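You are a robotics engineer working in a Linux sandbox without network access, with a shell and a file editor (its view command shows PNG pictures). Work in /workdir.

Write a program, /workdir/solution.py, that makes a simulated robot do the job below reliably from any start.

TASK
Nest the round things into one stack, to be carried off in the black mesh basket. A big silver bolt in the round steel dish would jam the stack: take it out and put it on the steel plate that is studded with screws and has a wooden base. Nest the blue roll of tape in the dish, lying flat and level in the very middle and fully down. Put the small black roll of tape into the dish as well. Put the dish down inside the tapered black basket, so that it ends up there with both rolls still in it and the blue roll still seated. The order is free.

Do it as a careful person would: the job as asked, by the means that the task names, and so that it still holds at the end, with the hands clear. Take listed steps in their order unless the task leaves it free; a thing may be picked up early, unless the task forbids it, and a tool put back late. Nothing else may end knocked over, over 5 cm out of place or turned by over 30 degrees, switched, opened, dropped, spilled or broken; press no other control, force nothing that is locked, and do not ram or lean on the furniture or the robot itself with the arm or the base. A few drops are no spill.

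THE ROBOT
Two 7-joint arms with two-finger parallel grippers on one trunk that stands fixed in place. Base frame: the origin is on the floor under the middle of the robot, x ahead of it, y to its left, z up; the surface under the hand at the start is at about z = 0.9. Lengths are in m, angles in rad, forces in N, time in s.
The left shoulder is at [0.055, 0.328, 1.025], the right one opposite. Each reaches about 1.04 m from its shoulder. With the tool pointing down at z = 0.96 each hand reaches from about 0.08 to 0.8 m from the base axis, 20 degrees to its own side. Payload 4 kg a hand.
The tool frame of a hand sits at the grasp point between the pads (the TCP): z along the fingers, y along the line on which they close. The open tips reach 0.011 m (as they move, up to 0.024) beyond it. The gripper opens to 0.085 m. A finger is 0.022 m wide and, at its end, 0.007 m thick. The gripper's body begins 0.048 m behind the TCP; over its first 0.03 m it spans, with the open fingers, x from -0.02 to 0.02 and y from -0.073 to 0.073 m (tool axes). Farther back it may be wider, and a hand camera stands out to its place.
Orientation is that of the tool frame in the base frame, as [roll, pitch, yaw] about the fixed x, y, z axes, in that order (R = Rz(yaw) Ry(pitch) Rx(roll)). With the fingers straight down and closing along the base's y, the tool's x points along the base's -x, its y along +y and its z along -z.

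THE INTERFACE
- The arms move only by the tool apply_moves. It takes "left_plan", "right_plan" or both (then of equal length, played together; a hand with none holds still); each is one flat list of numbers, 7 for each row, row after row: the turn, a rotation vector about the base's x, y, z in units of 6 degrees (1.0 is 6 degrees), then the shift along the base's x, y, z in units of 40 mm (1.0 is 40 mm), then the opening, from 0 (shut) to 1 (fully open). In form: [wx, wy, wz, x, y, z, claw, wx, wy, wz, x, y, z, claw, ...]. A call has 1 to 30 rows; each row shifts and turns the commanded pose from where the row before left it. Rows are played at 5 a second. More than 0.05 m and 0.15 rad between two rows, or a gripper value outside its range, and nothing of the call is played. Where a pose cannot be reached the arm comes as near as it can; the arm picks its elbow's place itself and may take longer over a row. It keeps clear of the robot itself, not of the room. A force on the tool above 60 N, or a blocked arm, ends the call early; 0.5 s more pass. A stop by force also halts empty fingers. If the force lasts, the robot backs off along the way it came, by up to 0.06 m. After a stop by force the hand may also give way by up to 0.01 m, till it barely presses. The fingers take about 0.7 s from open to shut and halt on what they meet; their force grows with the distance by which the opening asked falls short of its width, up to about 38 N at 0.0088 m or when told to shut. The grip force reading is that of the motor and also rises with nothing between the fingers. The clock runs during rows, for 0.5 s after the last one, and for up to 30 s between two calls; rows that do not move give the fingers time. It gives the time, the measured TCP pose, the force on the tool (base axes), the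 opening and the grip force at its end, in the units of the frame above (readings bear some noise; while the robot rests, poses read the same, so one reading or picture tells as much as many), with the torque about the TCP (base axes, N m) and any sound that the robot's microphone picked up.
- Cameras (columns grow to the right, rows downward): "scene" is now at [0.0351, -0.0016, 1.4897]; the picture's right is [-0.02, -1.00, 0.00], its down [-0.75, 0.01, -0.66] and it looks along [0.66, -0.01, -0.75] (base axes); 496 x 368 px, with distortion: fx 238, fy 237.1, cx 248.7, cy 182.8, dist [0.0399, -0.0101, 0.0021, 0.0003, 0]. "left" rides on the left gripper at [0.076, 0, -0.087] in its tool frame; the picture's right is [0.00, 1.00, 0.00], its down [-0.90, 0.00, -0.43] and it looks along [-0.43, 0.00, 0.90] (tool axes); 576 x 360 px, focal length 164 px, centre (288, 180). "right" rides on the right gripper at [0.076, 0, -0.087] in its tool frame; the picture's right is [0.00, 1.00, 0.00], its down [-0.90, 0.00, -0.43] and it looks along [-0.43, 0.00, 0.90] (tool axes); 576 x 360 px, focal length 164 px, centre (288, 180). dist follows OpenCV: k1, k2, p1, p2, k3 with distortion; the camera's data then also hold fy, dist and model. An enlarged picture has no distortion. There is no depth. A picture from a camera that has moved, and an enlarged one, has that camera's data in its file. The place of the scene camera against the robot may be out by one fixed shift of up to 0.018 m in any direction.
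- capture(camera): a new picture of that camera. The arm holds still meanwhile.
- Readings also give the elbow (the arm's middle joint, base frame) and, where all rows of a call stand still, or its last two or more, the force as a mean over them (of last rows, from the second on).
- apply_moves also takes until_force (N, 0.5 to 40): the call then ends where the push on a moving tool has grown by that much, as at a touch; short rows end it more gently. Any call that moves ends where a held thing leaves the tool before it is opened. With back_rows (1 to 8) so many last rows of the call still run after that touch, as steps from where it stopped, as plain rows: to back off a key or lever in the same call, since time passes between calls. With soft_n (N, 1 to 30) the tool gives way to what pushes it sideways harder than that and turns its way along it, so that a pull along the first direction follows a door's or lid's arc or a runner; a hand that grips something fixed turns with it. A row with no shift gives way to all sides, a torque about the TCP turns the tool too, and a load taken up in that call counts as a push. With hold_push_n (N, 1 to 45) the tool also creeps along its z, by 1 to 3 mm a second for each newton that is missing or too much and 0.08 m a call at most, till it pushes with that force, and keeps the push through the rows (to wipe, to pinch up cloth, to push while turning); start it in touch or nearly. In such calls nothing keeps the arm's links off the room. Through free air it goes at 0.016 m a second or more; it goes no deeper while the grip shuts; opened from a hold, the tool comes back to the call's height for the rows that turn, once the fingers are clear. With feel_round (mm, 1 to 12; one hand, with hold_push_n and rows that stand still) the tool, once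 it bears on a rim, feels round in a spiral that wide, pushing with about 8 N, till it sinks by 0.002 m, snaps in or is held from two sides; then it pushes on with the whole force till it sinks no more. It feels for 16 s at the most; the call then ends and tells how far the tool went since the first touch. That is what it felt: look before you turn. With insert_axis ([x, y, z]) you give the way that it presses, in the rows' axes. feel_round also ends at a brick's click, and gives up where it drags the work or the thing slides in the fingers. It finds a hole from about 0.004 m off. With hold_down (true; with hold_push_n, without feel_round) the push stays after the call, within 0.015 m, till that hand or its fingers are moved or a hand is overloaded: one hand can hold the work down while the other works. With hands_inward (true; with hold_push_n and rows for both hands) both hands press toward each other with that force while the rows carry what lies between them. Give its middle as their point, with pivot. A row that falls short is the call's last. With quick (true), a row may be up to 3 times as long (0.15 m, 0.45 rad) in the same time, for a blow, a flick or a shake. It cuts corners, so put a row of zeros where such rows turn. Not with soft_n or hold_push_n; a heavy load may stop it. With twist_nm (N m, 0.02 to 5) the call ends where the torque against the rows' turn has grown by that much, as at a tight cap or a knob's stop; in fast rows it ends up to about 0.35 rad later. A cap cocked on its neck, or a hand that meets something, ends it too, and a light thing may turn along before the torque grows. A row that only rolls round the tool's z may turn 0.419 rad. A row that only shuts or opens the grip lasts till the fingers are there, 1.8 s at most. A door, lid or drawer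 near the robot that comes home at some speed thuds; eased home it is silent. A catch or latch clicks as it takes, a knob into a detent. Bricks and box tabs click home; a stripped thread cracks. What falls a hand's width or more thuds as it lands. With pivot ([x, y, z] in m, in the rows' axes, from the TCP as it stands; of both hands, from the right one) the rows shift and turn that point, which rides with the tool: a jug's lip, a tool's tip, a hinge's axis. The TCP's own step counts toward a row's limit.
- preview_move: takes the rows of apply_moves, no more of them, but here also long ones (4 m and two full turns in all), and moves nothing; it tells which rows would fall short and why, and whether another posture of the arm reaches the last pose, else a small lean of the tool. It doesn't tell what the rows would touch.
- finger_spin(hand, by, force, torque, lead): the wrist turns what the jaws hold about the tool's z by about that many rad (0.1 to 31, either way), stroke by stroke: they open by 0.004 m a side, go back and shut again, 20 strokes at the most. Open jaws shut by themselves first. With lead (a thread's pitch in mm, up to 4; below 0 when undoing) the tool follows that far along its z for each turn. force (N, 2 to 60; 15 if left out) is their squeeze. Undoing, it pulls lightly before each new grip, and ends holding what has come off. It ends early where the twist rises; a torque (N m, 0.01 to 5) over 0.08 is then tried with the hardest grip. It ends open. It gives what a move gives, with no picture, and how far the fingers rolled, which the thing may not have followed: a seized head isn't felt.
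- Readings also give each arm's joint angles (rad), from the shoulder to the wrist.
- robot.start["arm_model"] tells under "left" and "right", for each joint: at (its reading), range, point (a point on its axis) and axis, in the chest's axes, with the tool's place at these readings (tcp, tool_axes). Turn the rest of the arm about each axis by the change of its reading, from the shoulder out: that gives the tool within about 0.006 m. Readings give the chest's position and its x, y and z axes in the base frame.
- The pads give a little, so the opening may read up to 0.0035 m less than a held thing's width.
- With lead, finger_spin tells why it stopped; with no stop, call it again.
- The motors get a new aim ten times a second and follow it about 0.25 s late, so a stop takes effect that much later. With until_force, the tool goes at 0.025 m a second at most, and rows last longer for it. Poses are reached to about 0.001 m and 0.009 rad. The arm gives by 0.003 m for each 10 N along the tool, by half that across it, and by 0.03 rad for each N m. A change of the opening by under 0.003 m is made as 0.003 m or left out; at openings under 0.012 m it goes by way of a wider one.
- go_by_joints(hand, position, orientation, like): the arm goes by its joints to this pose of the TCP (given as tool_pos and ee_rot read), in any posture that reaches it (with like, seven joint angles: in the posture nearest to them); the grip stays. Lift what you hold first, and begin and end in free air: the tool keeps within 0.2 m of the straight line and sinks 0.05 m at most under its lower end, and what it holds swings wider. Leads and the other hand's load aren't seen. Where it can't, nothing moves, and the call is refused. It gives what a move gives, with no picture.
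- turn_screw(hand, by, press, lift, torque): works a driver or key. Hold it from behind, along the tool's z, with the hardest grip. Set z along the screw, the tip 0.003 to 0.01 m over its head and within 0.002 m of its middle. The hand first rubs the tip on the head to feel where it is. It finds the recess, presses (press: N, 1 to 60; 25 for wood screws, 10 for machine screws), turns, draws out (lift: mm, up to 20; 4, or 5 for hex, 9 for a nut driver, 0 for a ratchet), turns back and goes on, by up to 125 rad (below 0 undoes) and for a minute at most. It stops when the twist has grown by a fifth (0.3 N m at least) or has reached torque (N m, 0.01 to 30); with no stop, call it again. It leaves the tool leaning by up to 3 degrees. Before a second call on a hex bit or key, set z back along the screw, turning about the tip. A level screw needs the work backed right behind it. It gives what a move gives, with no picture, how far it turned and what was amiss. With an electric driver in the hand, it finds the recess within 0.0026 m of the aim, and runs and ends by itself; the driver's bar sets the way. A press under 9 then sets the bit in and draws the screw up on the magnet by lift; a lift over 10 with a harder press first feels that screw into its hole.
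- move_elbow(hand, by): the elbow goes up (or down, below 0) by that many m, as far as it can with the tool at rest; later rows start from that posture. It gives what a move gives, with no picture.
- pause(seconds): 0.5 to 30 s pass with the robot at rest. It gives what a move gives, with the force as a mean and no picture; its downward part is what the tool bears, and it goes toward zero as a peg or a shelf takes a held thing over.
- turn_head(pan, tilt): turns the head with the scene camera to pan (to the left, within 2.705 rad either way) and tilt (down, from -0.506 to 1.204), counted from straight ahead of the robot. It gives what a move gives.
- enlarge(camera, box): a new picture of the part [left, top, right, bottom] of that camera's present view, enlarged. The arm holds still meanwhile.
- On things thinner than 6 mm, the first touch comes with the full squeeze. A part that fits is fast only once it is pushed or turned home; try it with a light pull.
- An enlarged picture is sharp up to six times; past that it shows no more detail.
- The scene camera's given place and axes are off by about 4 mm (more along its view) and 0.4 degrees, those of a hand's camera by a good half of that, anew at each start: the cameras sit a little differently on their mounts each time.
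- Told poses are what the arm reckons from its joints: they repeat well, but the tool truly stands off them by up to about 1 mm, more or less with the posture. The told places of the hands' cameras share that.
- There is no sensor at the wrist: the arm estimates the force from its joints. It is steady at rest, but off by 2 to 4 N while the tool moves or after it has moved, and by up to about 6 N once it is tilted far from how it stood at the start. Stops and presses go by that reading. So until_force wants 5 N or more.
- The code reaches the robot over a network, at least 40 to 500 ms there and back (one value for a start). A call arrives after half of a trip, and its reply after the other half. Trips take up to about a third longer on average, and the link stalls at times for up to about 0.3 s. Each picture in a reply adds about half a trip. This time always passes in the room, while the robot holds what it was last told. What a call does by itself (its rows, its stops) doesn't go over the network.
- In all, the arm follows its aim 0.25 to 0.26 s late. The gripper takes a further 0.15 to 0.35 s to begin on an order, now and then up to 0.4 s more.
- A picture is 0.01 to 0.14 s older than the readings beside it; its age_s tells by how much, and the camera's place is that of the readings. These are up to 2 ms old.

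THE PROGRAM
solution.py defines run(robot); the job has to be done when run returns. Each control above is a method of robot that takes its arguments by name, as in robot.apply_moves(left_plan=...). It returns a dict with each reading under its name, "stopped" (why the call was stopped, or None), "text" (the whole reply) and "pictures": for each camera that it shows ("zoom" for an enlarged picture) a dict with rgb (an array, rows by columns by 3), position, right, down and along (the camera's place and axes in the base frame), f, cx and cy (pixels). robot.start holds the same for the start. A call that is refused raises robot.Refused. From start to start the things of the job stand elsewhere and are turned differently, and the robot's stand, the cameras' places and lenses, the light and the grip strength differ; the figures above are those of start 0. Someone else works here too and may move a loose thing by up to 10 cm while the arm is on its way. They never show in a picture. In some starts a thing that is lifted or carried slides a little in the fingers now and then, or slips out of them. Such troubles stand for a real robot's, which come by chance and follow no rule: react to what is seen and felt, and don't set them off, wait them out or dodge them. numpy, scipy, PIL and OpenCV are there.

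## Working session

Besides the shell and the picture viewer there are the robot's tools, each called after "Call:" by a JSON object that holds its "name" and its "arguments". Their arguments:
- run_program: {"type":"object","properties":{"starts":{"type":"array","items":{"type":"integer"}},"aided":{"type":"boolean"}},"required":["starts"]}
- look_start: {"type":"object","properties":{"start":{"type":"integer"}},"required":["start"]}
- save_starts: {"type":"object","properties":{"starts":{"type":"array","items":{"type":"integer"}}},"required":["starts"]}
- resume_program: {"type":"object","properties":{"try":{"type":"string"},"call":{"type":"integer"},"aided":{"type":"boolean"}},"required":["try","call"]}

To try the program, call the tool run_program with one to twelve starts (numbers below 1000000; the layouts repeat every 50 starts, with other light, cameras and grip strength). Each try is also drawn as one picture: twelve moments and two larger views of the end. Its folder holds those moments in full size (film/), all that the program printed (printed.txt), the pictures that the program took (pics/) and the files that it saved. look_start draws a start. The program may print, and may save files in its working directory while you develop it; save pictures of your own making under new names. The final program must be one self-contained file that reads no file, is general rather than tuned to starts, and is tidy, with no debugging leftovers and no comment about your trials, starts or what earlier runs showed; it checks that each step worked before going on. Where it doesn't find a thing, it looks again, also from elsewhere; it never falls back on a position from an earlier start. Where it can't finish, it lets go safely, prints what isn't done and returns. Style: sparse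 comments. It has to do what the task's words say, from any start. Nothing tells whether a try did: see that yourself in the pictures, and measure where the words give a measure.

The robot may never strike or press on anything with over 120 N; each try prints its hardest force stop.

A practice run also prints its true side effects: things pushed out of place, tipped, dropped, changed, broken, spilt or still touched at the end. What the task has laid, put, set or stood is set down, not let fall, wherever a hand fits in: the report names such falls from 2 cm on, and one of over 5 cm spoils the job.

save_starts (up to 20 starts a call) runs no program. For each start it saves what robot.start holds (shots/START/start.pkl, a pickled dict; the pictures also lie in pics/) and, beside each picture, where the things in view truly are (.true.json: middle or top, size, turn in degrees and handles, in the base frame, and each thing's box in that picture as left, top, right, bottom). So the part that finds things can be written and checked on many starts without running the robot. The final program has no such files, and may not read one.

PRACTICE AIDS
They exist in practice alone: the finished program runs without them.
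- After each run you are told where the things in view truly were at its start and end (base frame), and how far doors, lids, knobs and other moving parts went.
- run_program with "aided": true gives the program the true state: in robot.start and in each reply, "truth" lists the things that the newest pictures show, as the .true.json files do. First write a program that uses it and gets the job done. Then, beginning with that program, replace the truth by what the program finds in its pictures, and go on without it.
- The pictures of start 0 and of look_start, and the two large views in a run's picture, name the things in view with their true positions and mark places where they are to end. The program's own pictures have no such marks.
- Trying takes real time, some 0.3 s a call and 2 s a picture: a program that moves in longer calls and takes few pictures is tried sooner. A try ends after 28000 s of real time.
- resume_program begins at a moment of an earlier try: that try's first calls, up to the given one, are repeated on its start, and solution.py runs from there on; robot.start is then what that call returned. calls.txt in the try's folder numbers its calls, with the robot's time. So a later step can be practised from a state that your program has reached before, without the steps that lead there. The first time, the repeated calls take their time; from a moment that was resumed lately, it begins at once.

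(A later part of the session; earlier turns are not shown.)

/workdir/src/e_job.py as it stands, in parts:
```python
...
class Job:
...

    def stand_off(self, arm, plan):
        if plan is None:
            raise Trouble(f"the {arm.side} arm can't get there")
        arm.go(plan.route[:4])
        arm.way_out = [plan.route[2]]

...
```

```bash
cd /workdir && for s in 2 15 19 27; do echo == $s; grep -E "pinch|STOP.*left the|stand_off|check_hold" runs/016_start$s/trace.txt | cut -c1-60 | sed 's/stopped in row//; s/check_hold o/h/; s/stand_off/so/' | tr -s ' ' | tr '\n' ';' | cut -c1-2200; echo; done
```

```text
== 2
 39.6 so left az 0 tilt 0 o 0.030 price -1.24; 46.7 h 0.0095; 46.7 pinch bolt o 0.0095 31.9; 49.9 h 0.0095; 54.2 so left az 0 tilt 0 o 0.010 price -1.30; 56.8 h 0.0095; 82.9 so right az 15 tilt 18 o 0.028 price -1.38; 91.4 h 0.0053; 91.4 pinch dish o 0.0053 30.4; 94.0 STOP 11 (right hand): the held thing l; 114.9 so right az 7 tilt 18 o 0.028 price -1.38; 121.8 h 0.0047; 121.8 pinch dish o 0.0047 29.9; 125.0 h 0.0047; 139.8 h 0.0035; 172.8 so left az 4 tilt 24 o 0.044 price -1.07; 179.7 h 0.0187; 179.7 pinch blue o 0.0187 31.6; 182.9 h 0.0187; 185.2 STOP 9 (left hand): the held thing lef; 197.7 so left az 8 tilt 9 o 0.044 price -1.22; 204.9 h 0.0175; 204.9 pinch blue o 0.0175 31.4; 208.2 h 0.0175; 213.3 STOP 6 (left hand): the held thing lef; 225.1 so left az -4 tilt 9 o 0.044 price -1.22; 234.0 h 0.0192; 234.0 pinch blue o 0.0192 31.7; 237.2 h 0.0192; 244.2 so left az -24 tilt 9 o 0.020 price -0.80; 248.2 h 0.0192; 273.9 so right az 56 tilt 3 o 0.034 price -1.27; 282.4 h 0.0192; 282.4 pinch blue o 0.0192 31.5; 285.6 h 0.0192; 288.5 STOP 10 (right hand): the held thing l; 304.6 so right az 48 tilt 3 o 0.034 price -1.27; 311.7 h 0.0173; 311.7 pinch blue o 0.0173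 31.7; 314.9 h 0.0173; 328.3 h 0.0173; 358.6 so left az -24 tilt 39 o 0.085 price -0.91; 367.1 h 0.06; 367.1 pinch black o 0.06 31.7; 370.3 h 0.06; 378.5 so left az -34 tilt 39 o 0.062 price -1.02; 382.5 h 0.06; 408.7 so right az 12 tilt 6 o 0.085 price -1.24; 416.2 h 0.062; 416.2 pinch black o 0.062 31.8; 419.2 h 0.062; 430.4 h 0.062;

== 15
 44.2 so left az 0 tilt 0 o 0.030 price -1.09; 51.6 h 0.0096; 51.6 pinch bolt o 0.0096 41.7; 54.8 h 0.0096; 59.4 so left az 0 tilt 0 o 0.010 price -1.28; 61.9 h 0.0091; 89.2 so right az 7 tilt 18 o 0.028 price -1.38; 97.8 h 0.0041; 97.8 pinch dish o 0.0041 39.2; 100.9 h 0.0041; 115.6 h 0.0029; 150.1 so left az -20 tilt 39 o 0.044 price -0.91; 157.1 h 0.0199; 157.1 pinch blue o 0.0199 41.6; 160.2 h 0.0199; 163.3 STOP 12 (left hand): the held thing le; 177.2 so left az -12 tilt 15 o 0.044 price -1.16; 185.7 h 0.0175; 185.7 pinch blue o 0.0175 41.7; 188.9 h 0.0175; 194.6 STOP 7 (left hand): the held thing lef; 206.9 so left az -16 tilt 9 o 0.044 price -1.22; 215.5 h 0.018; 215.5 pinch blue o 0.018 41.7; 218.7 h 0.018; 225.7 so left az -26 tilt 9 o 0.020 price -0.92; 228.1 h 0.018; 253.4 so right az 56 tilt 3 o 0.034 price -1.27; 260.3 h 0.0192; 260.3 pinch blue o 0.0192 42.0; 263.5 h 0.0192; 277.2 h 0.018; 312.9 so left az -48 tilt 63 o 0.030 price 1.22; 319.3 h 0.0187; 319.3 pinch black o 0.0187 41.4; 321.5 STOP 8 (left hand): the held thing lef; 343.9 so left az -48 tilt 60 o 0.030 price 0.81; 352.0 h 0.0163; 352.0 pinch black o 0.0163 42.0; 354.1 STOP 8 (left hand): the held thing lef; 376.5 so left az -44 tilt 57 o 0.030 price 0.38; 384.4 h 0.0175; 384.4 pinch black o 0.0175 42.0; 388.2 h 0.0163; 395.9 so left az -34 tilt 57 o 0.017 price -0.84; 398.4 h 0.0161; 424.4 so right az 36 tilt 6 o 0.085 price -1.24; 431.7 h 0.0619; 431.7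 pinch black o 0.0619 41.9; 434.9 h 0.0619; 447.7 h 0.0619;

== 19
 43.0 so left az 0 tilt 0 o 0.030 price -1.25; 50.7 h 0.01; 50.7 pinch bolt o 0.01 39.6; 54.2 h 0.01; 58.5 so left az 0 tilt 0 o 0.010 price -1.30; 61.4 h 0.0096; 89.8 so right az 0 tilt 18 o 0.028 price -1.38; 97.3 h 0.0028; 97.3 pinch dish o 0.0028 35.6; 100.6 h 0.0028; 115.3 h 0.0028; 148.6 so left az -4 tilt 9 o 0.044 price -1.22; 156.5 so left az -4 tilt 9 o 0.044 price -1.22; 164.1 h 0.0196; 164.1 pinch blue o 0.0196 39.9; 167.3 h 0.0196; 172.6 so left az -34 tilt 9 o 0.020 price -0.46; 175.2 h 0.0196; 201.0 so right az 56 tilt 3 o 0.034 price -1.27; 208.5 h 0.0196; 208.5 pinch blue o 0.0196 39.7; 211.8 h 0.0196; 214.2 STOP 8 (right hand): the held thing le; 231.9 so right az 52 tilt 3 o 0.034 price -1.27; 239.2 h 0.0168; 239.2 pinch blue o 0.0168 39.9; 242.5 h 0.0168; 256.4 h 0.0164; 290.9 so left az -60 tilt 57 o 0.085 price 0.01; 298.7 h 0.0604; 298.7 pinch black o 0.0604 40.0; 302.0 h 0.0604; 309.9 so left az -20 tilt 57 o 0.062 price -0.62; 312.5 h 0.0604; 342.6 so right az 8 tilt 6 o 0.085 price -0.99; 350.4 h 0.0608; 350.4 pinch black o 0.0608 39.7; 353.7 h 0.0608; 367.0 h 0.0608;

== 27
 47.5 so left az -75 tilt 8 o 0.030 price -0.89; 56.5 h 0.0096; 56.5 pinch bolt o 0.0096 26.0; 60.0 h 0.0096; 64.6 so left az -40 tilt 8 o 0.010 price -1.37; 67.8 h 0.0096; 99.6 so right az 7 tilt 18 o 0.028 price -1.38; 108.6 h 0.0045; 108.6 pinch dish o 0.0045 23.2; 112.2 h 0.0045; 128.3 h 0.0045; 165.8 so left az 0 tilt 27 o 0.044 price -1.04; 174.9 h 0.0192; 174.9 pinch blue o 0.0192 25.9; 178.4 h 0.0192; 186.6 so left az -30 tilt 27 o 0.020 price -0.48; 191.2 h 0.0192; 218.5 so right az 56 tilt 3 o 0.034 price -1.27; 227.2 h 0.0192; 227.2 pinch blue o 0.0192 25.6; 230.7 h 0.0192; 245.6 h 0.0192; 271.4 h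 0.0183; 271.4 pinch blue o 0.0183 25.5; 317.4 so right az -48 tilt 60 o 0.030 price 0.71; 327.8 h 0.0156; 327.8 pinch black o 0.0156 25.9; 331.1 h 0.0156; 338.4 so right az 12 tilt 60 o 0.017 price -0.66; 341.1 h 0.0156; 355.9 so right az 0 tilt 9 o 0.085 price -1.21; 366.5 h 0.0612; 366.5 pinch black o 0.0612 26.1; 370.0 h 0.0612; 385.4 h 0.0612;
```

```bash
cd /workdir && cat mk.sh && wc -l src/*.py ex/*.py && cat src/a_base.py src/b_plan.py
```

```text
cat src/a_base.py src/b_plan.py src/c_cam.py > k1.py
cat src/a_base.py src/b_plan.py src/c_cam.py src/d_arm.py src/e_job.py > solution.py
case "$1" in
 truth) echo "USE_TRUTH=True" >> solution.py; cat ex/dev.py >> solution.py;;
 dev) echo "USE_TRUTH=False" >> solution.py; cat ex/dev.py >> solution.py;;
 final) ;;
 *) cat $1 >> solution.py;;
esac
python3 -m py_compile solution.py
   83 src/a_base.py
  343 src/b_plan.py
   31 src/c_cam.py
  147 src/d_arm.py
  446 src/e_job.py
   57 ex/dev.py
   24 ex/e1.py
   21 ex/e2.py
   36 ex/e3.py
  157 ex/job_truth.py
   27 ex/kin.py
   44 ex/lib0.py
   10 ex/r1.py
 1426 total
"""Bolt onto the test plate, dish into the basket, then both rolls into the dish."""
from collections import namedtuple

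import cv2
import numpy as np
from scipy.optimize import least_squares
from scipy.spatial.transform import Rotation

TABLE = 0.9
UP = np.array([0.0, 0.0, 1.0])
FULL_OPEN = 0.085
FINGER_WIDTH = 0.022
FOREARM = 0.045
WRIST_TO_TCP = 0.3095
EASY_STRETCH, MAX_STRETCH = 0.7, 0.722

Round = namedtuple("Round", "radius bore height")
SHAPES = {
    "blue": Round(0.055, 0.038, 0.025),
    "black": Round(0.031, 0.0175, 0.019),
    "dish": Round(0.075, 0.063, 0.042),
}
DISH_FLOOR = 0.014
DISH_FLARE = np.radians(18)
BASKET_FOOT, BASKET_MOUTH, BASKET_TOP = 0.104, 0.126, TABLE + 0.29
BASKET_FLOOR = TABLE + 0.004
PLATE, PLATE_TOP = (0.19, 0.1), TABLE + 0.03
NAMES = {"bolt": "bolt", "plate": "steel plate", "dish": "dish", "basket": "basket",
         "blue": "blue roll", "black": "black roll"}


class Trouble(Exception):
    """A step did not work; it may be tried again."""


# ---------------------------------------------------------------- geometry

def unit(v):
    v = np.asarray(v, float)
    return v / np.linalg.norm(v)


def heading(angle):
    return np.array([np.cos(angle), np.sin(angle), 0.0])


def bearing(v):
    return np.arctan2(v[1], v[0])


def at_height(p, z):
    return np.array([p[0], p[1], z])


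def apart(a, b):
    return np.hypot(a[0] - b[0], a[1] - b[1])


def turn(vector):
    return Rotation.from_rotvec(vector).as_matrix()


def turn_between(a, b):
    return Rotation.from_matrix(b @ np.swapaxes(a, -1, -2)).as_rotvec()


def tool_axes(azimuth, tilt=0.0, spin=0.0):
    """Fingers down, swung out by tilt toward azimuth; with no spin the camera is on top."""
    out = heading(azimuth)
    side = np.cross(out, UP)
    return turn(side * tilt) @ np.column_stack([out, side, -UP]) @ turn(UP * spin)


def circle(centre, radius, count):
    a = np.arange(count) * 2 * np.pi / count
    return np.asarray(centre) + radius * np.column_stack([np.cos(a), np.sin(a), 0 * a])


def tip_reach(opening):
    """How far the finger tips stand beyond the TCP."""
    return np.sqrt(0.0575 ** 2 - (opening / 2 - 0.0055) ** 2) - 0.033


# ---------------------------------------------------------------- arm model and clearance

def hand_balls(opening):
    """The hand as balls (x, y, z, radius) in the tool frame: fingers, and the rest."""
    half, tip, part = opening / 2, tip_reach(opening), opening / FULL_OPEN
    pivot = np.array([half + 0.024, tip - 0.047])
    knuckle = np.array([0.054 + 0.006 * part, -0.06 - 0.022 * part])
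    fingers = [(0.0, half + 0.006, tip - 0.018, 0.01), (0.0, half + 0.008, tip - 0.036, 0.012)]
    body = [(0.0, 0.02, -0.07, 0.022), (-0.045, 0.014, -0.087, 0.011), (-0.045, 0.014, -0.108, 0.011),
            (0.055, 0.032, -0.148, 0.015)]
    for x in (-1, 1):
        fingers.append((0.007 * x, half + 0.0035, tip - 0.004, 0.004))
        body += [(0.007 * x, *pivot, 0.008), (0.011 * x, *knuckle, 0.008),
                 (0.01 * x, *(pivot + knuckle) / 2, 0.008)]
    middle = [(0.08, 0.0, -0.094, 0.021), (0.06, 0.0, -0.148, 0.018), (0.0, 0.0, -0.27, 0.05),
              (0.0, 0.0, -WRIST_TO_TCP, 0.058)]
    middle += [(0.0, 0.0, -z, 0.039) for z in (0.115, 0.145, 0.175, 0.205, 0.235)]
    mirror = [1, -1, 1, 1]
    fingers, body = np.array(fingers), np.array(body)
    return np.vstack([fingers, fingers * mirror]), np.vstack([body, body * mirror, middle])


def loaded(opening, load=None):
    return np.vstack(hand_balls(opening) + (() if load is None else (load,)))


def load_balls(name, foot, position, axes):
    """A round thing that stands level at foot, as balls in the frame of a tool pose."""
    shape = SHAPES[name]
    top = circle(foot + UP * (shape.height - 0.004), shape.radius - 0.004, 20)
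    if name == "dish":
        bottom = circle(foot + UP * (DISH_FLOOR + 0.001), shape.bore - 0.002, 20)
    else:
        bottom = circle(foot + UP * 0.004, shape.radius - 0.004, 20)
    points = (np.vstack([top, bottom]) - position) @ axes
    return np.column_stack([points, np.full(len(points), 0.004)])


def place_balls(balls, position, axes):
    return position[..., None, :] + balls[:, :3] @ np.swapaxes(axes, -1, -2)


def basket_gap(points, radii, basket):
    r = np.hypot(points[..., 0] - basket[0], points[..., 1] - basket[1]) - BASKET_FOOT
    z = points[..., 2] - TABLE
    dr, dz = BASKET_MOUTH - BASKET_FOOT, BASKET_TOP - TABLE
    s = np.clip((r * dr + z * dz) / (dr * dr + dz * dz), 0, 1)
    return (np.hypot(r - s * dr, z - s * dz) - radii).min(-1) - 0.003


def trunk_gap(points, radii):
    return (np.hypot(points[..., 0], np.maximum(abs(points[..., 1]) - 0.05, 0)) - 0.09 - radii).min(-1)


def low_gap(points, radii, discs, floor=TABLE):
    """Clearance from the table and from low things, given as (centre, radius, top)."""
    gap = points[..., 2] - floor
    for centre, radius, top in discs:
        r = np.hypot(points[..., 0] - centre[0], points[..., 1] - centre[1]) - radius
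        gap = np.minimum(gap, np.hypot(np.maximum(r, 0), np.maximum(points[..., 2] - top, 0)))
    return (gap - radii).min(-1)


class Chain:
    """Kinematics of one arm, for many joint vectors at once."""

    def __init__(self, start, side):
        model = start["arm_model"][side]
        chest, origin = np.array(start["chest axes"]).T, np.array(start["chest position"])
        self.zero = np.array(model["at"])
        self.low, self.high = np.array(model["range"]).T
        self.points = np.array(model["point"]) @ chest.T + origin
        self.axes = np.array([unit(chest @ a) for a in model["axis"]])
        self.cross = np.array([np.cross(np.eye(3), a) for a in self.axes])
        self.tcp = chest @ model["tcp"] + origin
        self.tool = Rotation.from_matrix(chest @ np.array(model["tool_axes"]).T).as_matrix()
        self.shoulder = self.points[1]

    def forward(self, q):
        rot, shift = np.broadcast_to(np.eye(3), (len(q), 3, 3)), 0.0
        points, axes = [], []
        for point, axis, k, d in zip(self.points, self.axes, self.cross, (q - self.zero).T[..., None, None]):
            points.append(rot @ point + shift)
            axes.append(rot @ axis)
            rot = rot @ (np.eye(3) + np.sin(d) * k + (1 - np.cos(d)) * (k @ k))
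            shift = points[-1] - rot @ point
        return rot @ self.tcp + shift, rot @ self.tool, np.stack(points, 1), np.stack(axes, 1)

    def follow(self, q, position, axes, rounds=2):
        """Least joint motion to the given poses, which is how the arm itself moves."""
        for _ in range(rounds):
            tcp, tool, points, spins = self.forward(q)
            error = np.hstack([position - tcp, turn_between(tool, axes)])
            jt = np.concatenate([np.cross(spins, tcp[:, None] - points), spins], 2)
            gram = np.swapaxes(jt, 1, 2) @ jt + 2e-5 * np.eye(6)
            step = (jt @ np.linalg.solve(gram, error[..., None]))[..., 0]
            q = q + step * (0.4 / np.maximum(0.4, abs(step).max(1)))[:, None]
        return q

    def stretch(self, position, axes):
        return np.linalg.norm(position - WRIST_TO_TCP * axes[..., 2] - self.shoulder, axis=-1)

    def wrist_bend(self, position, axes):
        """The angle between forearm and tool with the elbow up."""
        line = position - WRIST_TO_TCP * axes[..., 2] - self.shoulder
        length = np.linalg.norm(line, axis=-1)
        upper, fore = np.linalg.norm(self.points[[3, 5]] - self.points[[1, 3]], axis=1)
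        at_wrist = np.arccos(np.clip((length ** 2 + fore ** 2 - upper ** 2) / (2 * length * fore), -1, 1))
        return np.arcsin(line[..., 2] / length) - at_wrist - np.arcsin(np.clip(axes[..., 2, 2], -1, 1))

    def rehearse(self, q, routes, basket, balls):
        """Plays routes (equally long lists of poses) in the model.

        Gives the clearance on each leg of each route (-1 where the arm can't follow) and the last joints.
        """
        q = np.tile(q, (len(routes), 1))
        gaps = []
        start, start_axes = self.forward(q)[:2]
        shares = np.array([0.15, 0.3, 0.45, 0.6, 0.8, 1.0])[:, None]
        radii = np.r_[balls[:, 3], [FOREARM] * 5, 0.065]
        for leg in zip(*routes):
            goal, goal_axes = np.array([p for p, _ in leg]), np.array([a for _, a in leg])
            swing = turn_between(start_axes, goal_axes)
            steps = 2 + int(max(np.linalg.norm(goal - start, axis=1).mean() / 0.02, abs(swing).max() / 0.15))
            gap = np.ones(len(routes))
            for s in np.arange(1, steps + 1) / steps:
                position, axes = start + s * (goal - start), turn(s * swing) @ start_axes
                before, q = q, self.follow(q, position, axes)
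                tcp, _, joints, _ = self.forward(q)
                forearm = joints[:, None, 5] + shares * (joints[:, None, 3] - joints[:, None, 5])
                points = np.concatenate([place_balls(balls, position, axes), forearm], 1)
                gap = np.min([gap, basket_gap(points, radii, basket), trunk_gap(points, radii)], 0)
                stuck = ((q < self.low + 0.06) | (q > self.high - 0.06)).any(1)
                stuck |= (np.linalg.norm(tcp - position, axis=1) > 0.003) | (abs(q - before).max(1) > 0.6)
                stuck |= self.stretch(position, axes) > MAX_STRETCH + 0.008
                gap[stuck | (forearm[:, :, 2].min(1) < TABLE + 0.12)] = -1
            gaps.append(gap)
            start, start_axes = goal, goal_axes
        return np.array(gaps).T, q


# ---------------------------------------------------------------- planning

Grasp = namedtuple("Grasp", "position axes opening width rise cost")


# offset: from the roll's middle along the closing line; depth: of the finger's lowest corner.
Pinch = namedtuple("Pinch", "offset opening width depth cost")
FETCHING = {
    "blue": [Pinch(side * 0.045, 0.044, 0.02, 0.019, 0.0) for side in (-1, 1)],
    "black": [Pinch(0.0, FULL_OPEN, 0.062, 0.015, 0.0)] + [Pinch(side * 0.0228, 0.03, 0.0165, 0.0105, 0.8) for side in (-1, 1)],
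}
NESTING = {
    "blue": [Pinch(side * 0.045, 0.034, 0.02, 0.015, 0.0) for side in (-1, 1)],
    "black": [Pinch(0.0, FULL_OPEN, 0.062, 0.0095, 0.0)],
}


def roll_grasps(name, foot, pinches, tilts):
    """Pinches across the whole roll or on its wall, the tool swung out about the closing line."""
    for azimuth in np.radians(np.arange(-120, 121, 4)):
        for tilt in tilts:
            axes = tool_axes(azimuth, tilt)
            for offset, opening, width, depth, cost in pinches:
                behind = depth * np.tan(tilt)
                ahead = min(depth / np.tan(max(tilt, 0.01)), FINGER_WIDTH * np.cos(tilt))
                corner = foot + axes[:, 1] * offset + UP * (SHAPES[name].height - depth)
                corner += heading(azimuth) * (behind - ahead) * (0.5 if offset or tilt < 0.4 else 0.25)
                position = corner + axes[:, 0] * FINGER_WIDTH / 2 - axes[:, 2] * tip_reach(width)
                yield Grasp(position, axes, opening, width, depth + 0.012, cost + tilt)


def dish_grasps(foot):
    """Pinches on the rim with the pads along the flared wall."""
    shape = SHAPES["dish"]
    for azimuth in np.radians(np.arange(0, 360, 7.5)):
        rim = foot - heading(azimuth) * (shape.radius - 0.0025) + UP * shape.height
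        for spin in (-np.pi / 2, np.pi / 2):
            square = tool_axes(azimuth, DISH_FLARE, spin)
            for pitch in (0.0, -0.2, 0.2):
                axes = square @ turn([0, pitch, 0])
                depth = 0.021 - FINGER_WIDTH / 2 * abs(np.sin(pitch))
                position = rim + square[:, 2] * depth - axes[:, 2] * tip_reach(0.005)
                yield Grasp(position, axes, 0.028, 0.005, 0.032, 2 * abs(pitch))


def bolt_grasps(foot, direction):
    """Pinches across the shank, next to the head."""
    for yaw in bearing(direction) + np.array([0, np.pi]):
        for azimuth in np.radians(np.arange(0, 360, 15)):
            for tilt in np.radians([0, 4, 8, 12, 16, 20, 25, 30, 36]):
                axes = tool_axes(azimuth, tilt, azimuth - yaw)
                if abs(axes[2, 1]) < 0.3:
                    rise = 0.0022 + FINGER_WIDTH / 2 * abs(axes[2, 0]) + 0.016 * abs(axes[2, 1])
                    tip = foot + direction * 0.003 + UP * rise - heading(azimuth) * 0.004 * np.tan(tilt)
                    position = tip - axes[:, 2] * tip_reach(0.01)
                    yield Grasp(position, axes, 0.03, 0.01, 0.035, 2 * tilt + 3 * abs(axes[2, 1]))


class Hold(namedtuple("Hold", "name grasp foot")):
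    """A thing in the hand: the grasp that took it, and where it stood then."""

    def foot_at(self, position, axes):
        return position + axes @ self.grasp.axes.T @ (self.foot - self.grasp.position)

    def standing(self, spot, angle, cost=0.0):
        """The hand's pose once the thing stands at spot, turned by angle."""
        swing = turn(UP * angle)
        return self.grasp._replace(position=spot + swing @ (self.grasp.position - self.foot),
                                   axes=swing @ self.grasp.axes, opening=self.grasp.width, cost=cost)


def within_reach(chain, position, axes):
    """The pose with the tool swung outward as far as the arm's length asks for."""
    side = np.cross(heading(bearing(position - chain.shoulder)), UP)
    options = turn(side * np.radians(np.arange(0, 61, 3))[:, None]) @ axes
    return position, options[np.argmin(np.maximum(chain.stretch(position, options), EASY_STRETCH))]


def approach(chain, grasp, basket):
    """The poses that lead to a grasp or a set-down: a stand-off to look from, one just above, and itself."""
    position, axes = grasp.position, grasp.axes
    over = position + UP * grasp.rise
    away = heading(bearing(position - 0.12 * axes[:, 2] - basket)) * (0.02 if apart(position, basket) < 0.27 else 0.0)
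    return [within_reach(chain, over - axes[:, 2] * 0.04 + UP * 0.02 + away, axes), (over, axes), (position, axes)]


def detours(chain, start, goal, basket, count):
    """Triples of via poses between two poses, the plainest first."""
    rng = np.random.default_rng(count)
    swing = turn_between(start[1], goal[1])
    low, high = np.maximum(sorted([start[0][2], goal[0][2]]), TABLE + 0.12)
    yield [(at_height(start[0] + s * (goal[0] - start[0]), high), turn(swing * s) @ start[1]) for s in (0.3, 0.5, 0.7)]
    for i in range(1, count):
        scatter = rng.uniform(-1, 1, (3, 3)) * min(1, (i - 1) / 5)
        ends = []
        for (position, axes), noise in zip((start, goal), scatter):
            back = np.clip(position[0] - 0.45, 0, 0.12)
            clear = -axes[:, 2] + 0.25 * heading(bearing(position - 0.12 * axes[:, 2] - basket)) + 0.3 * noise
            position = position + back * clear
            ends.append((at_height(position, np.clip(position[2], TABLE + 0.13, high + 0.1)), axes))
        weight = np.maximum([ends[0][0][0] - 0.4, ends[1][0][0] - 0.4], 0.02)
        hub = np.array([0.4, np.average([ends[0][0][1], ends[1][0][1]], weights=weight), 0.3 * low + 0.7 * high + 0.07])
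        hub += scatter[2] * [0.12, 0.15, 0.06]
        plain = tool_axes(bearing(hub - chain.shoulder), np.radians(15))
        yield [ends[0], (hub, plain if i % 2 else turn(swing / 2) @ start[1]), ends[1]]


def best_route(chain, q, endings, costs, basket, balls, need, tries):
    """The best way from joints q through one of the endings (lists of poses): its index, poses and clearance."""
    start = tuple(v[0] for v in chain.forward(q[None])[:2])
    index, routes, prices = [], [], []
    for i, (ending, cost) in enumerate(zip(endings, costs)):
        for vias in detours(chain, start, ending[0], basket, tries):
            vias = [within_reach(chain, *via) for via in vias]
            corners = np.array([p for p, _ in [start] + vias + ending[:1]])
            index.append(i)
            routes.append(vias + ending)
            prices.append(cost + np.linalg.norm(np.diff(corners, axis=0), axis=1).sum())
    gaps, last = chain.rehearse(q, routes, basket, balls)
    gap = gaps.min(1)
    merit = 20 * np.minimum(gap, 0.04) + 20 * np.minimum(gaps[:, 1:3].min(1), 0.05) - prices - 0.1 * abs(last[:, 6])
    merit[gap < need] = -np.inf
    best = int(np.argmax(merit))
    return (index[best], routes[best], gap[best]) if np.isfinite(merit[best]) else None


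def rank_grasps(chain, grasps, basket, discs, need):
    """The grasps that are in reach and leave room for the hand and forearm, as (price, grasp), best first."""
    rated = []
    for opening in {g.opening for g in grasps}:
        group = [g for g in grasps if g.opening == opening]
        position, axes = np.array([g.position for g in group]), np.array([g.axes for g in group])
        fingers, body = hand_balls(opening)
        tips, points = place_balls(fingers, position, axes), place_balls(body, position, axes)
        wrist = position - WRIST_TO_TCP * axes[:, :, 2]
        forearm = wrist[:, None] + np.array([[0.08], [0.16], [0.24]]) * (chain.shoulder + UP * 0.3 - wrist)[:, None]
        room = np.min([basket_gap(points, body[:, 3], basket), basket_gap(tips, fingers[:, 3], basket),
                       basket_gap(forearm, FOREARM, basket), trunk_gap(points, body[:, 3]),
                       low_gap(points, body[:, 3], discs), low_gap(tips, fingers[:, 3], discs, -np.inf)], 0)
        rise = np.array([g.rise for g in group])[:, None] * UP
        room = np.minimum(room, basket_gap(points + rise[:, None], body[:, 3], basket))
        stretch = np.maximum(chain.stretch(position, axes), chain.stretch(position + rise, axes))
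        offset = position - chain.shoulder
        skew = 1 - (offset[:, :2] * axes[:, :2, 2]).sum(1) / np.hypot(*offset[:, :2].T)
        twist = 1 - (offset[:, :2] * axes[:, :2, 0]).sum(1) / np.hypot(*offset[:, :2].T)
        price = np.array([g.cost for g in group]) - 30 * np.minimum(room, 0.03) + 0.5 * skew + 0.1 * twist
        price += 15 * np.maximum(stretch - EASY_STRETCH, 0)
        rated += [(p, g) for p, g, ok in zip(price, group, (room > need) & (stretch < MAX_STRETCH)) if ok]
    return sorted(rated, key=lambda item: item[0])


Plan = namedtuple("Plan", "grasp route price")


def plan_grasp(chain, q, grasps, basket, discs, load=None, need=0.006):
    """The best of the grasps that the arm can get to from joints q."""
    rated = rank_grasps(chain, grasps, basket, discs, need)
    best = None
    for batch, tries in ((rated[:12], 6), (rated[:24], 25), (rated[24::1 + len(rated) // 50], 12)):
        for opening in {g.opening for _, g in batch}:
            group = [(p, g) for p, g in batch if g.opening == opening]
            found = best_route(chain, q, [approach(chain, g, basket) for _, g in group], [p for p, _ in group],
                               basket, loaded(opening, load), need, tries)
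            if found:
                price, grasp = group[found[0]]
                plan = Plan(grasp, found[1], price - 30 * min(found[2], 0.03))
                best = plan if best is None or plan.price < best.price else best
        if best and best.price < rated[0][0] - 0.6:
            break
    return best


def basket_descent(chain, basket, balls, position, axes):
    """Poses from above the basket's mouth down to the given one, leaning as far as the reach needs."""
    out = heading(bearing(basket - chain.shoulder))
    side = np.cross(out, UP)
    grid = np.meshgrid(np.arange(-3, 4) * 0.004, np.arange(-2, 3) * 0.004,
                       np.radians(np.arange(0, 13, 2)), np.radians([-3, 0, 3]))
    ahead, aside, pitch, roll = np.reshape(grid, (4, -1, 1))
    shifts, swings = UP * 0.035 + ahead * out + aside * side, turn(pitch * side + roll * out)
    effort = (0.08 * np.hypot(ahead, aside) + 0.01 * np.hypot(pitch, roll))[:, 0]
    poses = [(position, axes)]
    while place_balls(balls, *poses[0])[:, 2].min() < BASKET_TOP + 0.03:
        places, axes = poses[0][0] + shifts, swings @ poses[0][1]
        merit = np.minimum(basket_gap(place_balls(balls, places, axes), balls[:, 3], basket), 0.025) - effort
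        merit -= 3 * np.maximum(chain.stretch(places, axes) - EASY_STRETCH, 0)
        merit -= 0.5 * np.maximum(chain.wrist_bend(places, axes) - 1.85, 0)
        best = np.argmax(merit)
        poses.insert(0, (places[best], axes[best]))
    return poses


def home_pose(chain):
    out = np.sign(chain.shoulder[1]) * np.radians(35)
    return at_height(chain.shoulder + heading(out) * 0.38, TABLE + 0.22), tool_axes(out)


def home_joints(chain, swivel=0.0):
    seed = np.array([[-np.radians(35) + swivel, 0.2, swivel, 1.5, 0.0, 1.4, 0.0]])
    return chain.follow(seed, *(v[None] for v in home_pose(chain)), 20)[0]
```

```bash
cd /workdir && cat src/c_cam.py src/d_arm.py && cat ex/dev.py && ls ex src
```

```text
# ---------------------------------------------------------------- pictures

VIEW_AXES = ("right", "down", "along")
HEAD_TILT = 0.87
# For each pan of the head: squares (x, y, half side) to search for the round things, and for the plate.
SCENE_AREAS = [
    (0.0, ([(0.75, 0.24, 0.26), (0.75, -0.2, 0.26)], [(0.33, 0.13, 0.24)])),
    (0.0, ([(0.35, 0.22, 0.24), (0.35, -0.22, 0.24)], [(0.45, 0.0, 0.4)])),
    (0.6, ([(0.7, 0.6, 0.3)], [(0.35, 0.5, 0.3)])),
    (-0.6, ([(0.7, -0.6, 0.3)], [(0.35, -0.5, 0.3)])),
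]
Sighting = namedtuple("Sighting", "foot facing quality")


def project(camera, points):
    offset = np.asarray(points) - camera["position"]
    depth = np.maximum(offset @ camera["along"], 1e-3)
    x, y = offset @ camera["right"] / depth, offset @ camera["down"] / depth
    if camera.get("dist") is not None:
        k1, k2, p1, p2, k3 = camera["dist"]
        r2 = np.minimum(x * x + y * y, 4.0)
        gain = 1 + r2 * (k1 + r2 * (k2 + r2 * k3))
        x, y = x * gain + 2 * p1 * x * y + p2 * (r2 + 2 * x * x), y * gain + p1 * (r2 + 2 * y * y) + 2 * p2 * x * y
    return np.stack([camera["cx"] + camera["f"] * x, camera["cy"] + camera.get("fy", camera["f"]) * y], -1)


def outline(name, foot, margin):
    radius, height = {"bolt": (0.035, 0.02), "plate": (0.125, 0.03), "basket": (0.13, 0.29)}.get(name) or SHAPES[name][::2]
    return np.vstack([circle(foot + UP * z, radius + margin, 12) for z in (0, height)])


# ---------------------------------------------------------------- moving

class Link:
    """The robot and its newest readings."""

    def __init__(self, robot):
        self.robot = robot
        self.readings = robot.start

    def call(self, control, **arguments):
        try:
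            reply = getattr(self.robot, control)(**arguments)
        except self.robot.Refused as error:
            raise Trouble(f"{control} was refused: {error}") from None
        if "left_tool_pos" in reply:
            self.readings = reply
        return reply

    def enlarge(self, name, camera, points):
        """A picture from the named camera, enlarged on the given points."""
        height, width = camera["rgb"].shape[:2]
        pixels = np.clip(project(camera, points), 0, [width, height])
        middle = (pixels.min(0) + pixels.max(0)) / 2
        half = np.array([width, height]) / 2 * max(*np.ptp(pixels, axis=0) / [width, height], 1 / 6)
        middle = np.clip(middle, half, [width, height] - half)
        box = np.round(np.r_[middle - half, middle + half]).astype(int).tolist()
        return self.call("enlarge", camera=name, box=box)["pictures"]["zoom"]


class Arm:
    def __init__(self, link, side):
        self.link, self.side = link, side
        self.chain = Chain(link.robot.start, side)
        self.opening = FULL_OPEN
        self.hold = None
        self.way_out = []
        self.pressed = None
        position, axes = self.pose
        lens = link.robot.start["pictures"][side]
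        self.lens = dict(lens, position=(lens["position"] - position) @ axes,
                         **{key: lens[key] @ axes for key in VIEW_AXES})

    def reading(self, name):
        return np.array(self.link.readings[f"{self.side}_{name}"])

    @property
    def pose(self):
        return self.reading("tool_pos"), Rotation.from_euler("xyz", self.reading("ee_rot")).as_matrix()

    @property
    def joints(self):
        return self.reading("joint angles")

    @property
    def gap(self):
        return float(np.clip(self.reading("opening"), 0, FULL_OPEN))

    @property
    def load(self):
        if self.hold and self.hold.name in SHAPES:
            return load_balls(self.hold.name, self.hold.foot, *self.hold.grasp[:2])
        return None

    @property
    def balls(self):
        return loaded(self.gap, self.load)

    def grips(self):
        """Whether the fingers are shut on something about as wide as the thing that they went for."""
        width = self.hold.grasp.width
        return self.reading("finger_force") > 5 and max(0.0012, 0.8 * width - 0.003) < self.gap < width + 0.011

    def play(self, rows, **options):
        """Gives why the rows were cut short, or None."""
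        for i in range(0, len(rows), 30):
            plan = {self.side + "_plan": np.ravel(rows[i:i + 30]).tolist()}
            stopped = self.link.call("apply_moves", **plan, **options)["stopped"]
            if stopped:
                return stopped
        return None

    def row(self, swing=(0, 0, 0), shift=(0, 0, 0)):
        return np.r_[np.divide(swing, np.radians(6)), np.divide(shift, 0.04), self.opening / FULL_OPEN]

    def rows_through(self, poses, pace):
        (position, axes), rows = self.pose, []
        if self.pressed:
            # Rows count from the commanded pose, which a press has left beyond the real one.
            rows.append(self.row(turn_between(self.pressed[1], axes), position - self.pressed[0]))
            self.pressed = None
        steps = []
        for goal, goal_axes in poses:
            swing, shift = turn_between(axes, goal_axes), goal - position
            count = int(max(np.linalg.norm(shift) / pace, np.linalg.norm(swing) / min(5 * pace, 0.14))) + 1
            steps += [np.array([swing, shift]) / count] * count
            position, axes = goal, goal_axes
        steps[:1] = [0.35 * steps[0], 0.65 * steps[0]]
        steps[-1:] = [0.65 * steps[-1], 0.35 * steps[-1]]
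        return rows + [self.row(*step) for step in steps]

    def go(self, poses, pace=0.032, within=0.005):
        """Moves through free air and trims off what is left at the end."""
        for _ in range(2):
            stopped = self.play(self.rows_through(poses, pace) + [self.row()] * 2)
            if stopped:
                raise Trouble(f"the {self.side} arm was stopped: {stopped}")
            poses, pace = poses[-1:], 0.012
            left = np.linalg.norm(self.pose[0] - poses[0][0])
            if left < within:
                break
        if left > 0.006:
            raise Trouble(f"the {self.side} arm fell short of its aim")

    def settle(self, pose):
        self.go([pose], 0.012, 0.0007)

    def feel(self, poses, force=12):
        """Moves slowly until a push is felt; gives how far above the last pose the hand ends."""
        stopped = self.play(self.rows_through(poses, 0.005) + [self.row()], until_force=force)
        if stopped and "as was asked" not in stopped:
            raise Trouble(f"the {self.side} arm was stopped: {stopped}")
        self.pressed = None if stopped else poses[-1]
        return self.pose[0][2] - poses[-1][0][2]

    def jaws(self, opening, steps=1):
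        if opening != self.opening:
            start, rows = self.gap, []
            for self.opening in np.linspace(start, opening, steps + 1)[1:]:
                rows.append(self.row())
            self.play(rows + [self.row()] * 2)

    def release(self, opening):
        self.jaws(opening, 2)
        self.hold = None

    def take_posture(self, joints):
        position, axes = (v[0] for v in self.chain.forward(joints[None])[:2])
        self.link.call("go_by_joints", hand=self.side, position=position.tolist(), like=joints.tolist(),
                       orientation=Rotation.from_matrix(axes).as_euler("xyz").tolist())

    def look(self, points):
        position, axes = self.pose
        camera = dict(self.lens, position=position + axes @ self.lens["position"],
                      **{key: axes @ self.lens[key] for key in VIEW_AXES})
        return dict(self.link.enlarge(self.side, camera, points), hand=(position, axes, self.gap))




# ======== development wrapper
import pickle
np.set_printoptions(precision=4,suppress=True,linewidth=200)
TRUE={'bolt':"ten millimetre bolt",'plate':"steel test plate",'blue':"masking tape",'dish':"steel parts dish",'black':"insulating tape",'basket':"waste paper basket"}
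TR={}; LOG=[]; OUT=[]; J=[None]
def say(*a): OUT.append(f"{J[0].link.readings['t']:6.1f} "+' '.join(str(x) for x in a))
def _note(r):
    for t in r.get('truth') or []:
        for k,n in TRUE.items():
            if t['name']==n: TR[k]=dict(t,t=r.get('t'))
    for p in (r.get('pictures') or {}).values(): p['truth']={k:TR[k] for k,n in TRUE.items() if any(t['name']==n for t in r.get('truth') or [])}
_call=Link.call
def call(s,control,**a):
    r=_call(s,control,**a); _note(r)
    if r.get('stopped'): say('STOP',r['stopped'][:75],s.readings['left_tool_pos'],s.readings['right_tool_pos'])
    h=[l for l in r['text'].split('\n') if 'heard' in l]
    if h: say(h)
    return r
Link.call=call
def true_find(name,picture,guess,span):
    t=picture['truth'].get(name)
    if not t: return None
    foot=at_height(t['centre'],t['centre'][2]-{'bolt':.009,'plate':.016,'blue':.0125,'black':.0095,'dish':.021,'basket':.145}[name])
    if abs(foot-guess)[:2].max()>span: return None
    return Sighting(foot,{'bolt':-1,'plate':1}[name]*heading(np.radians(t['yaw'])) if name in('bolt','plate') else None,1.)
_find=globals().get('find')
def find(name,picture,guess,span,*a,**k):
    s=true_find(name,picture,guess,span) if USE_TRUTH else _find(name,picture,guess,span,*a,**k)
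    t=picture['truth'].get(name); arm=J[0].right if 'hand' in picture and np.allclose(picture['hand'][0],J[0].right.pose[0]) else J[0].left
    LOG.append(dict(name=name,pic=picture,guess=np.array(guess),span=span,held=arm.hold.name if 'hand' in picture and arm.hold else None,known={k:np.array(v) for k,v in J[0].at.items()},found=s and (s.foot.copy(),s.facing,s.quality),t=J[0].link.readings['t']))
    if s or 'hand' in picture: say('find',len(LOG)-1,name,'H' if 'hand' in picture else 'S',s and s.foot,s and round(s.quality,2),'| true',t and (t['centre'],t['tilt'],t['yaw']))
    return s
if 'free_spots' not in globals():
    def free_spots(scene,radius):
        return [np.array([x,y,TABLE]) for x in np.arange(.54+radius,.9,.01) for y in np.arange(-.55,.35,.01) if all(apart((x,y),c)>r+radius+.04 for c,r,_ in J[0].discs())]
def _trace(cls,name,after=lambda s,r,*a:''):
    f=getattr(cls,name)
    def g(s,*a,**k):
        r=f(s,*a,**k); say(name,after(s,r,*a)); return r
    setattr(cls,name,g)
_trace(Arm,'feel',lambda s,r,*a:f"{s.side} short {r:.4f} F {s.reading('ft_force')} o {s.gap}")
_trace(Job,'pinch',lambda s,r,arm,*a:f"{a[0]} o {arm.gap} {arm.reading('finger_force')}")
_trace(Job,'check_hold',lambda s,r,arm:f"o {arm.gap}")
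_trace(Job,'stand_off',lambda s,r,arm,p:f"{arm.side} az {np.degrees(bearing(p.grasp.axes[:,2])):.0f} tilt {np.degrees(np.arccos(min(1,-p.grasp.axes[2,2]))):.0f} o {p.grasp.opening:.3f} price {p.price:.2f}")
_trace(Job,'nest_grasp',lambda s,r,*n:f"{r[0].offset} tilt {np.degrees(r[1]):.0f} az {np.degrees(bearing(r[2].axes[:,2])):.0f}")
_print=print
def print(*a): say('PRINT',*a); _print(*a)
def run(robot):
    _note(robot.start); J[0]=j=Job(robot)
    try: j.work()
    finally:
        if TR: j.link.call('capture',camera='scene')
        pickle.dump(LOG,open('log.pkl','wb')); open('trace.txt','w').write('\n'.join(OUT)+'\n')
        for l in OUT:
            if 'STOP' in l and 'as was' not in l and 'changed by' not in l: _print(l)
ex:
dev.py
e1.py
e2.py
e3.py
job_truth.py
kin.py
lib0.py
r1.py

src:
a_base.py
b_plan.py
c_cam.py
d_arm.py
e_job.py
```

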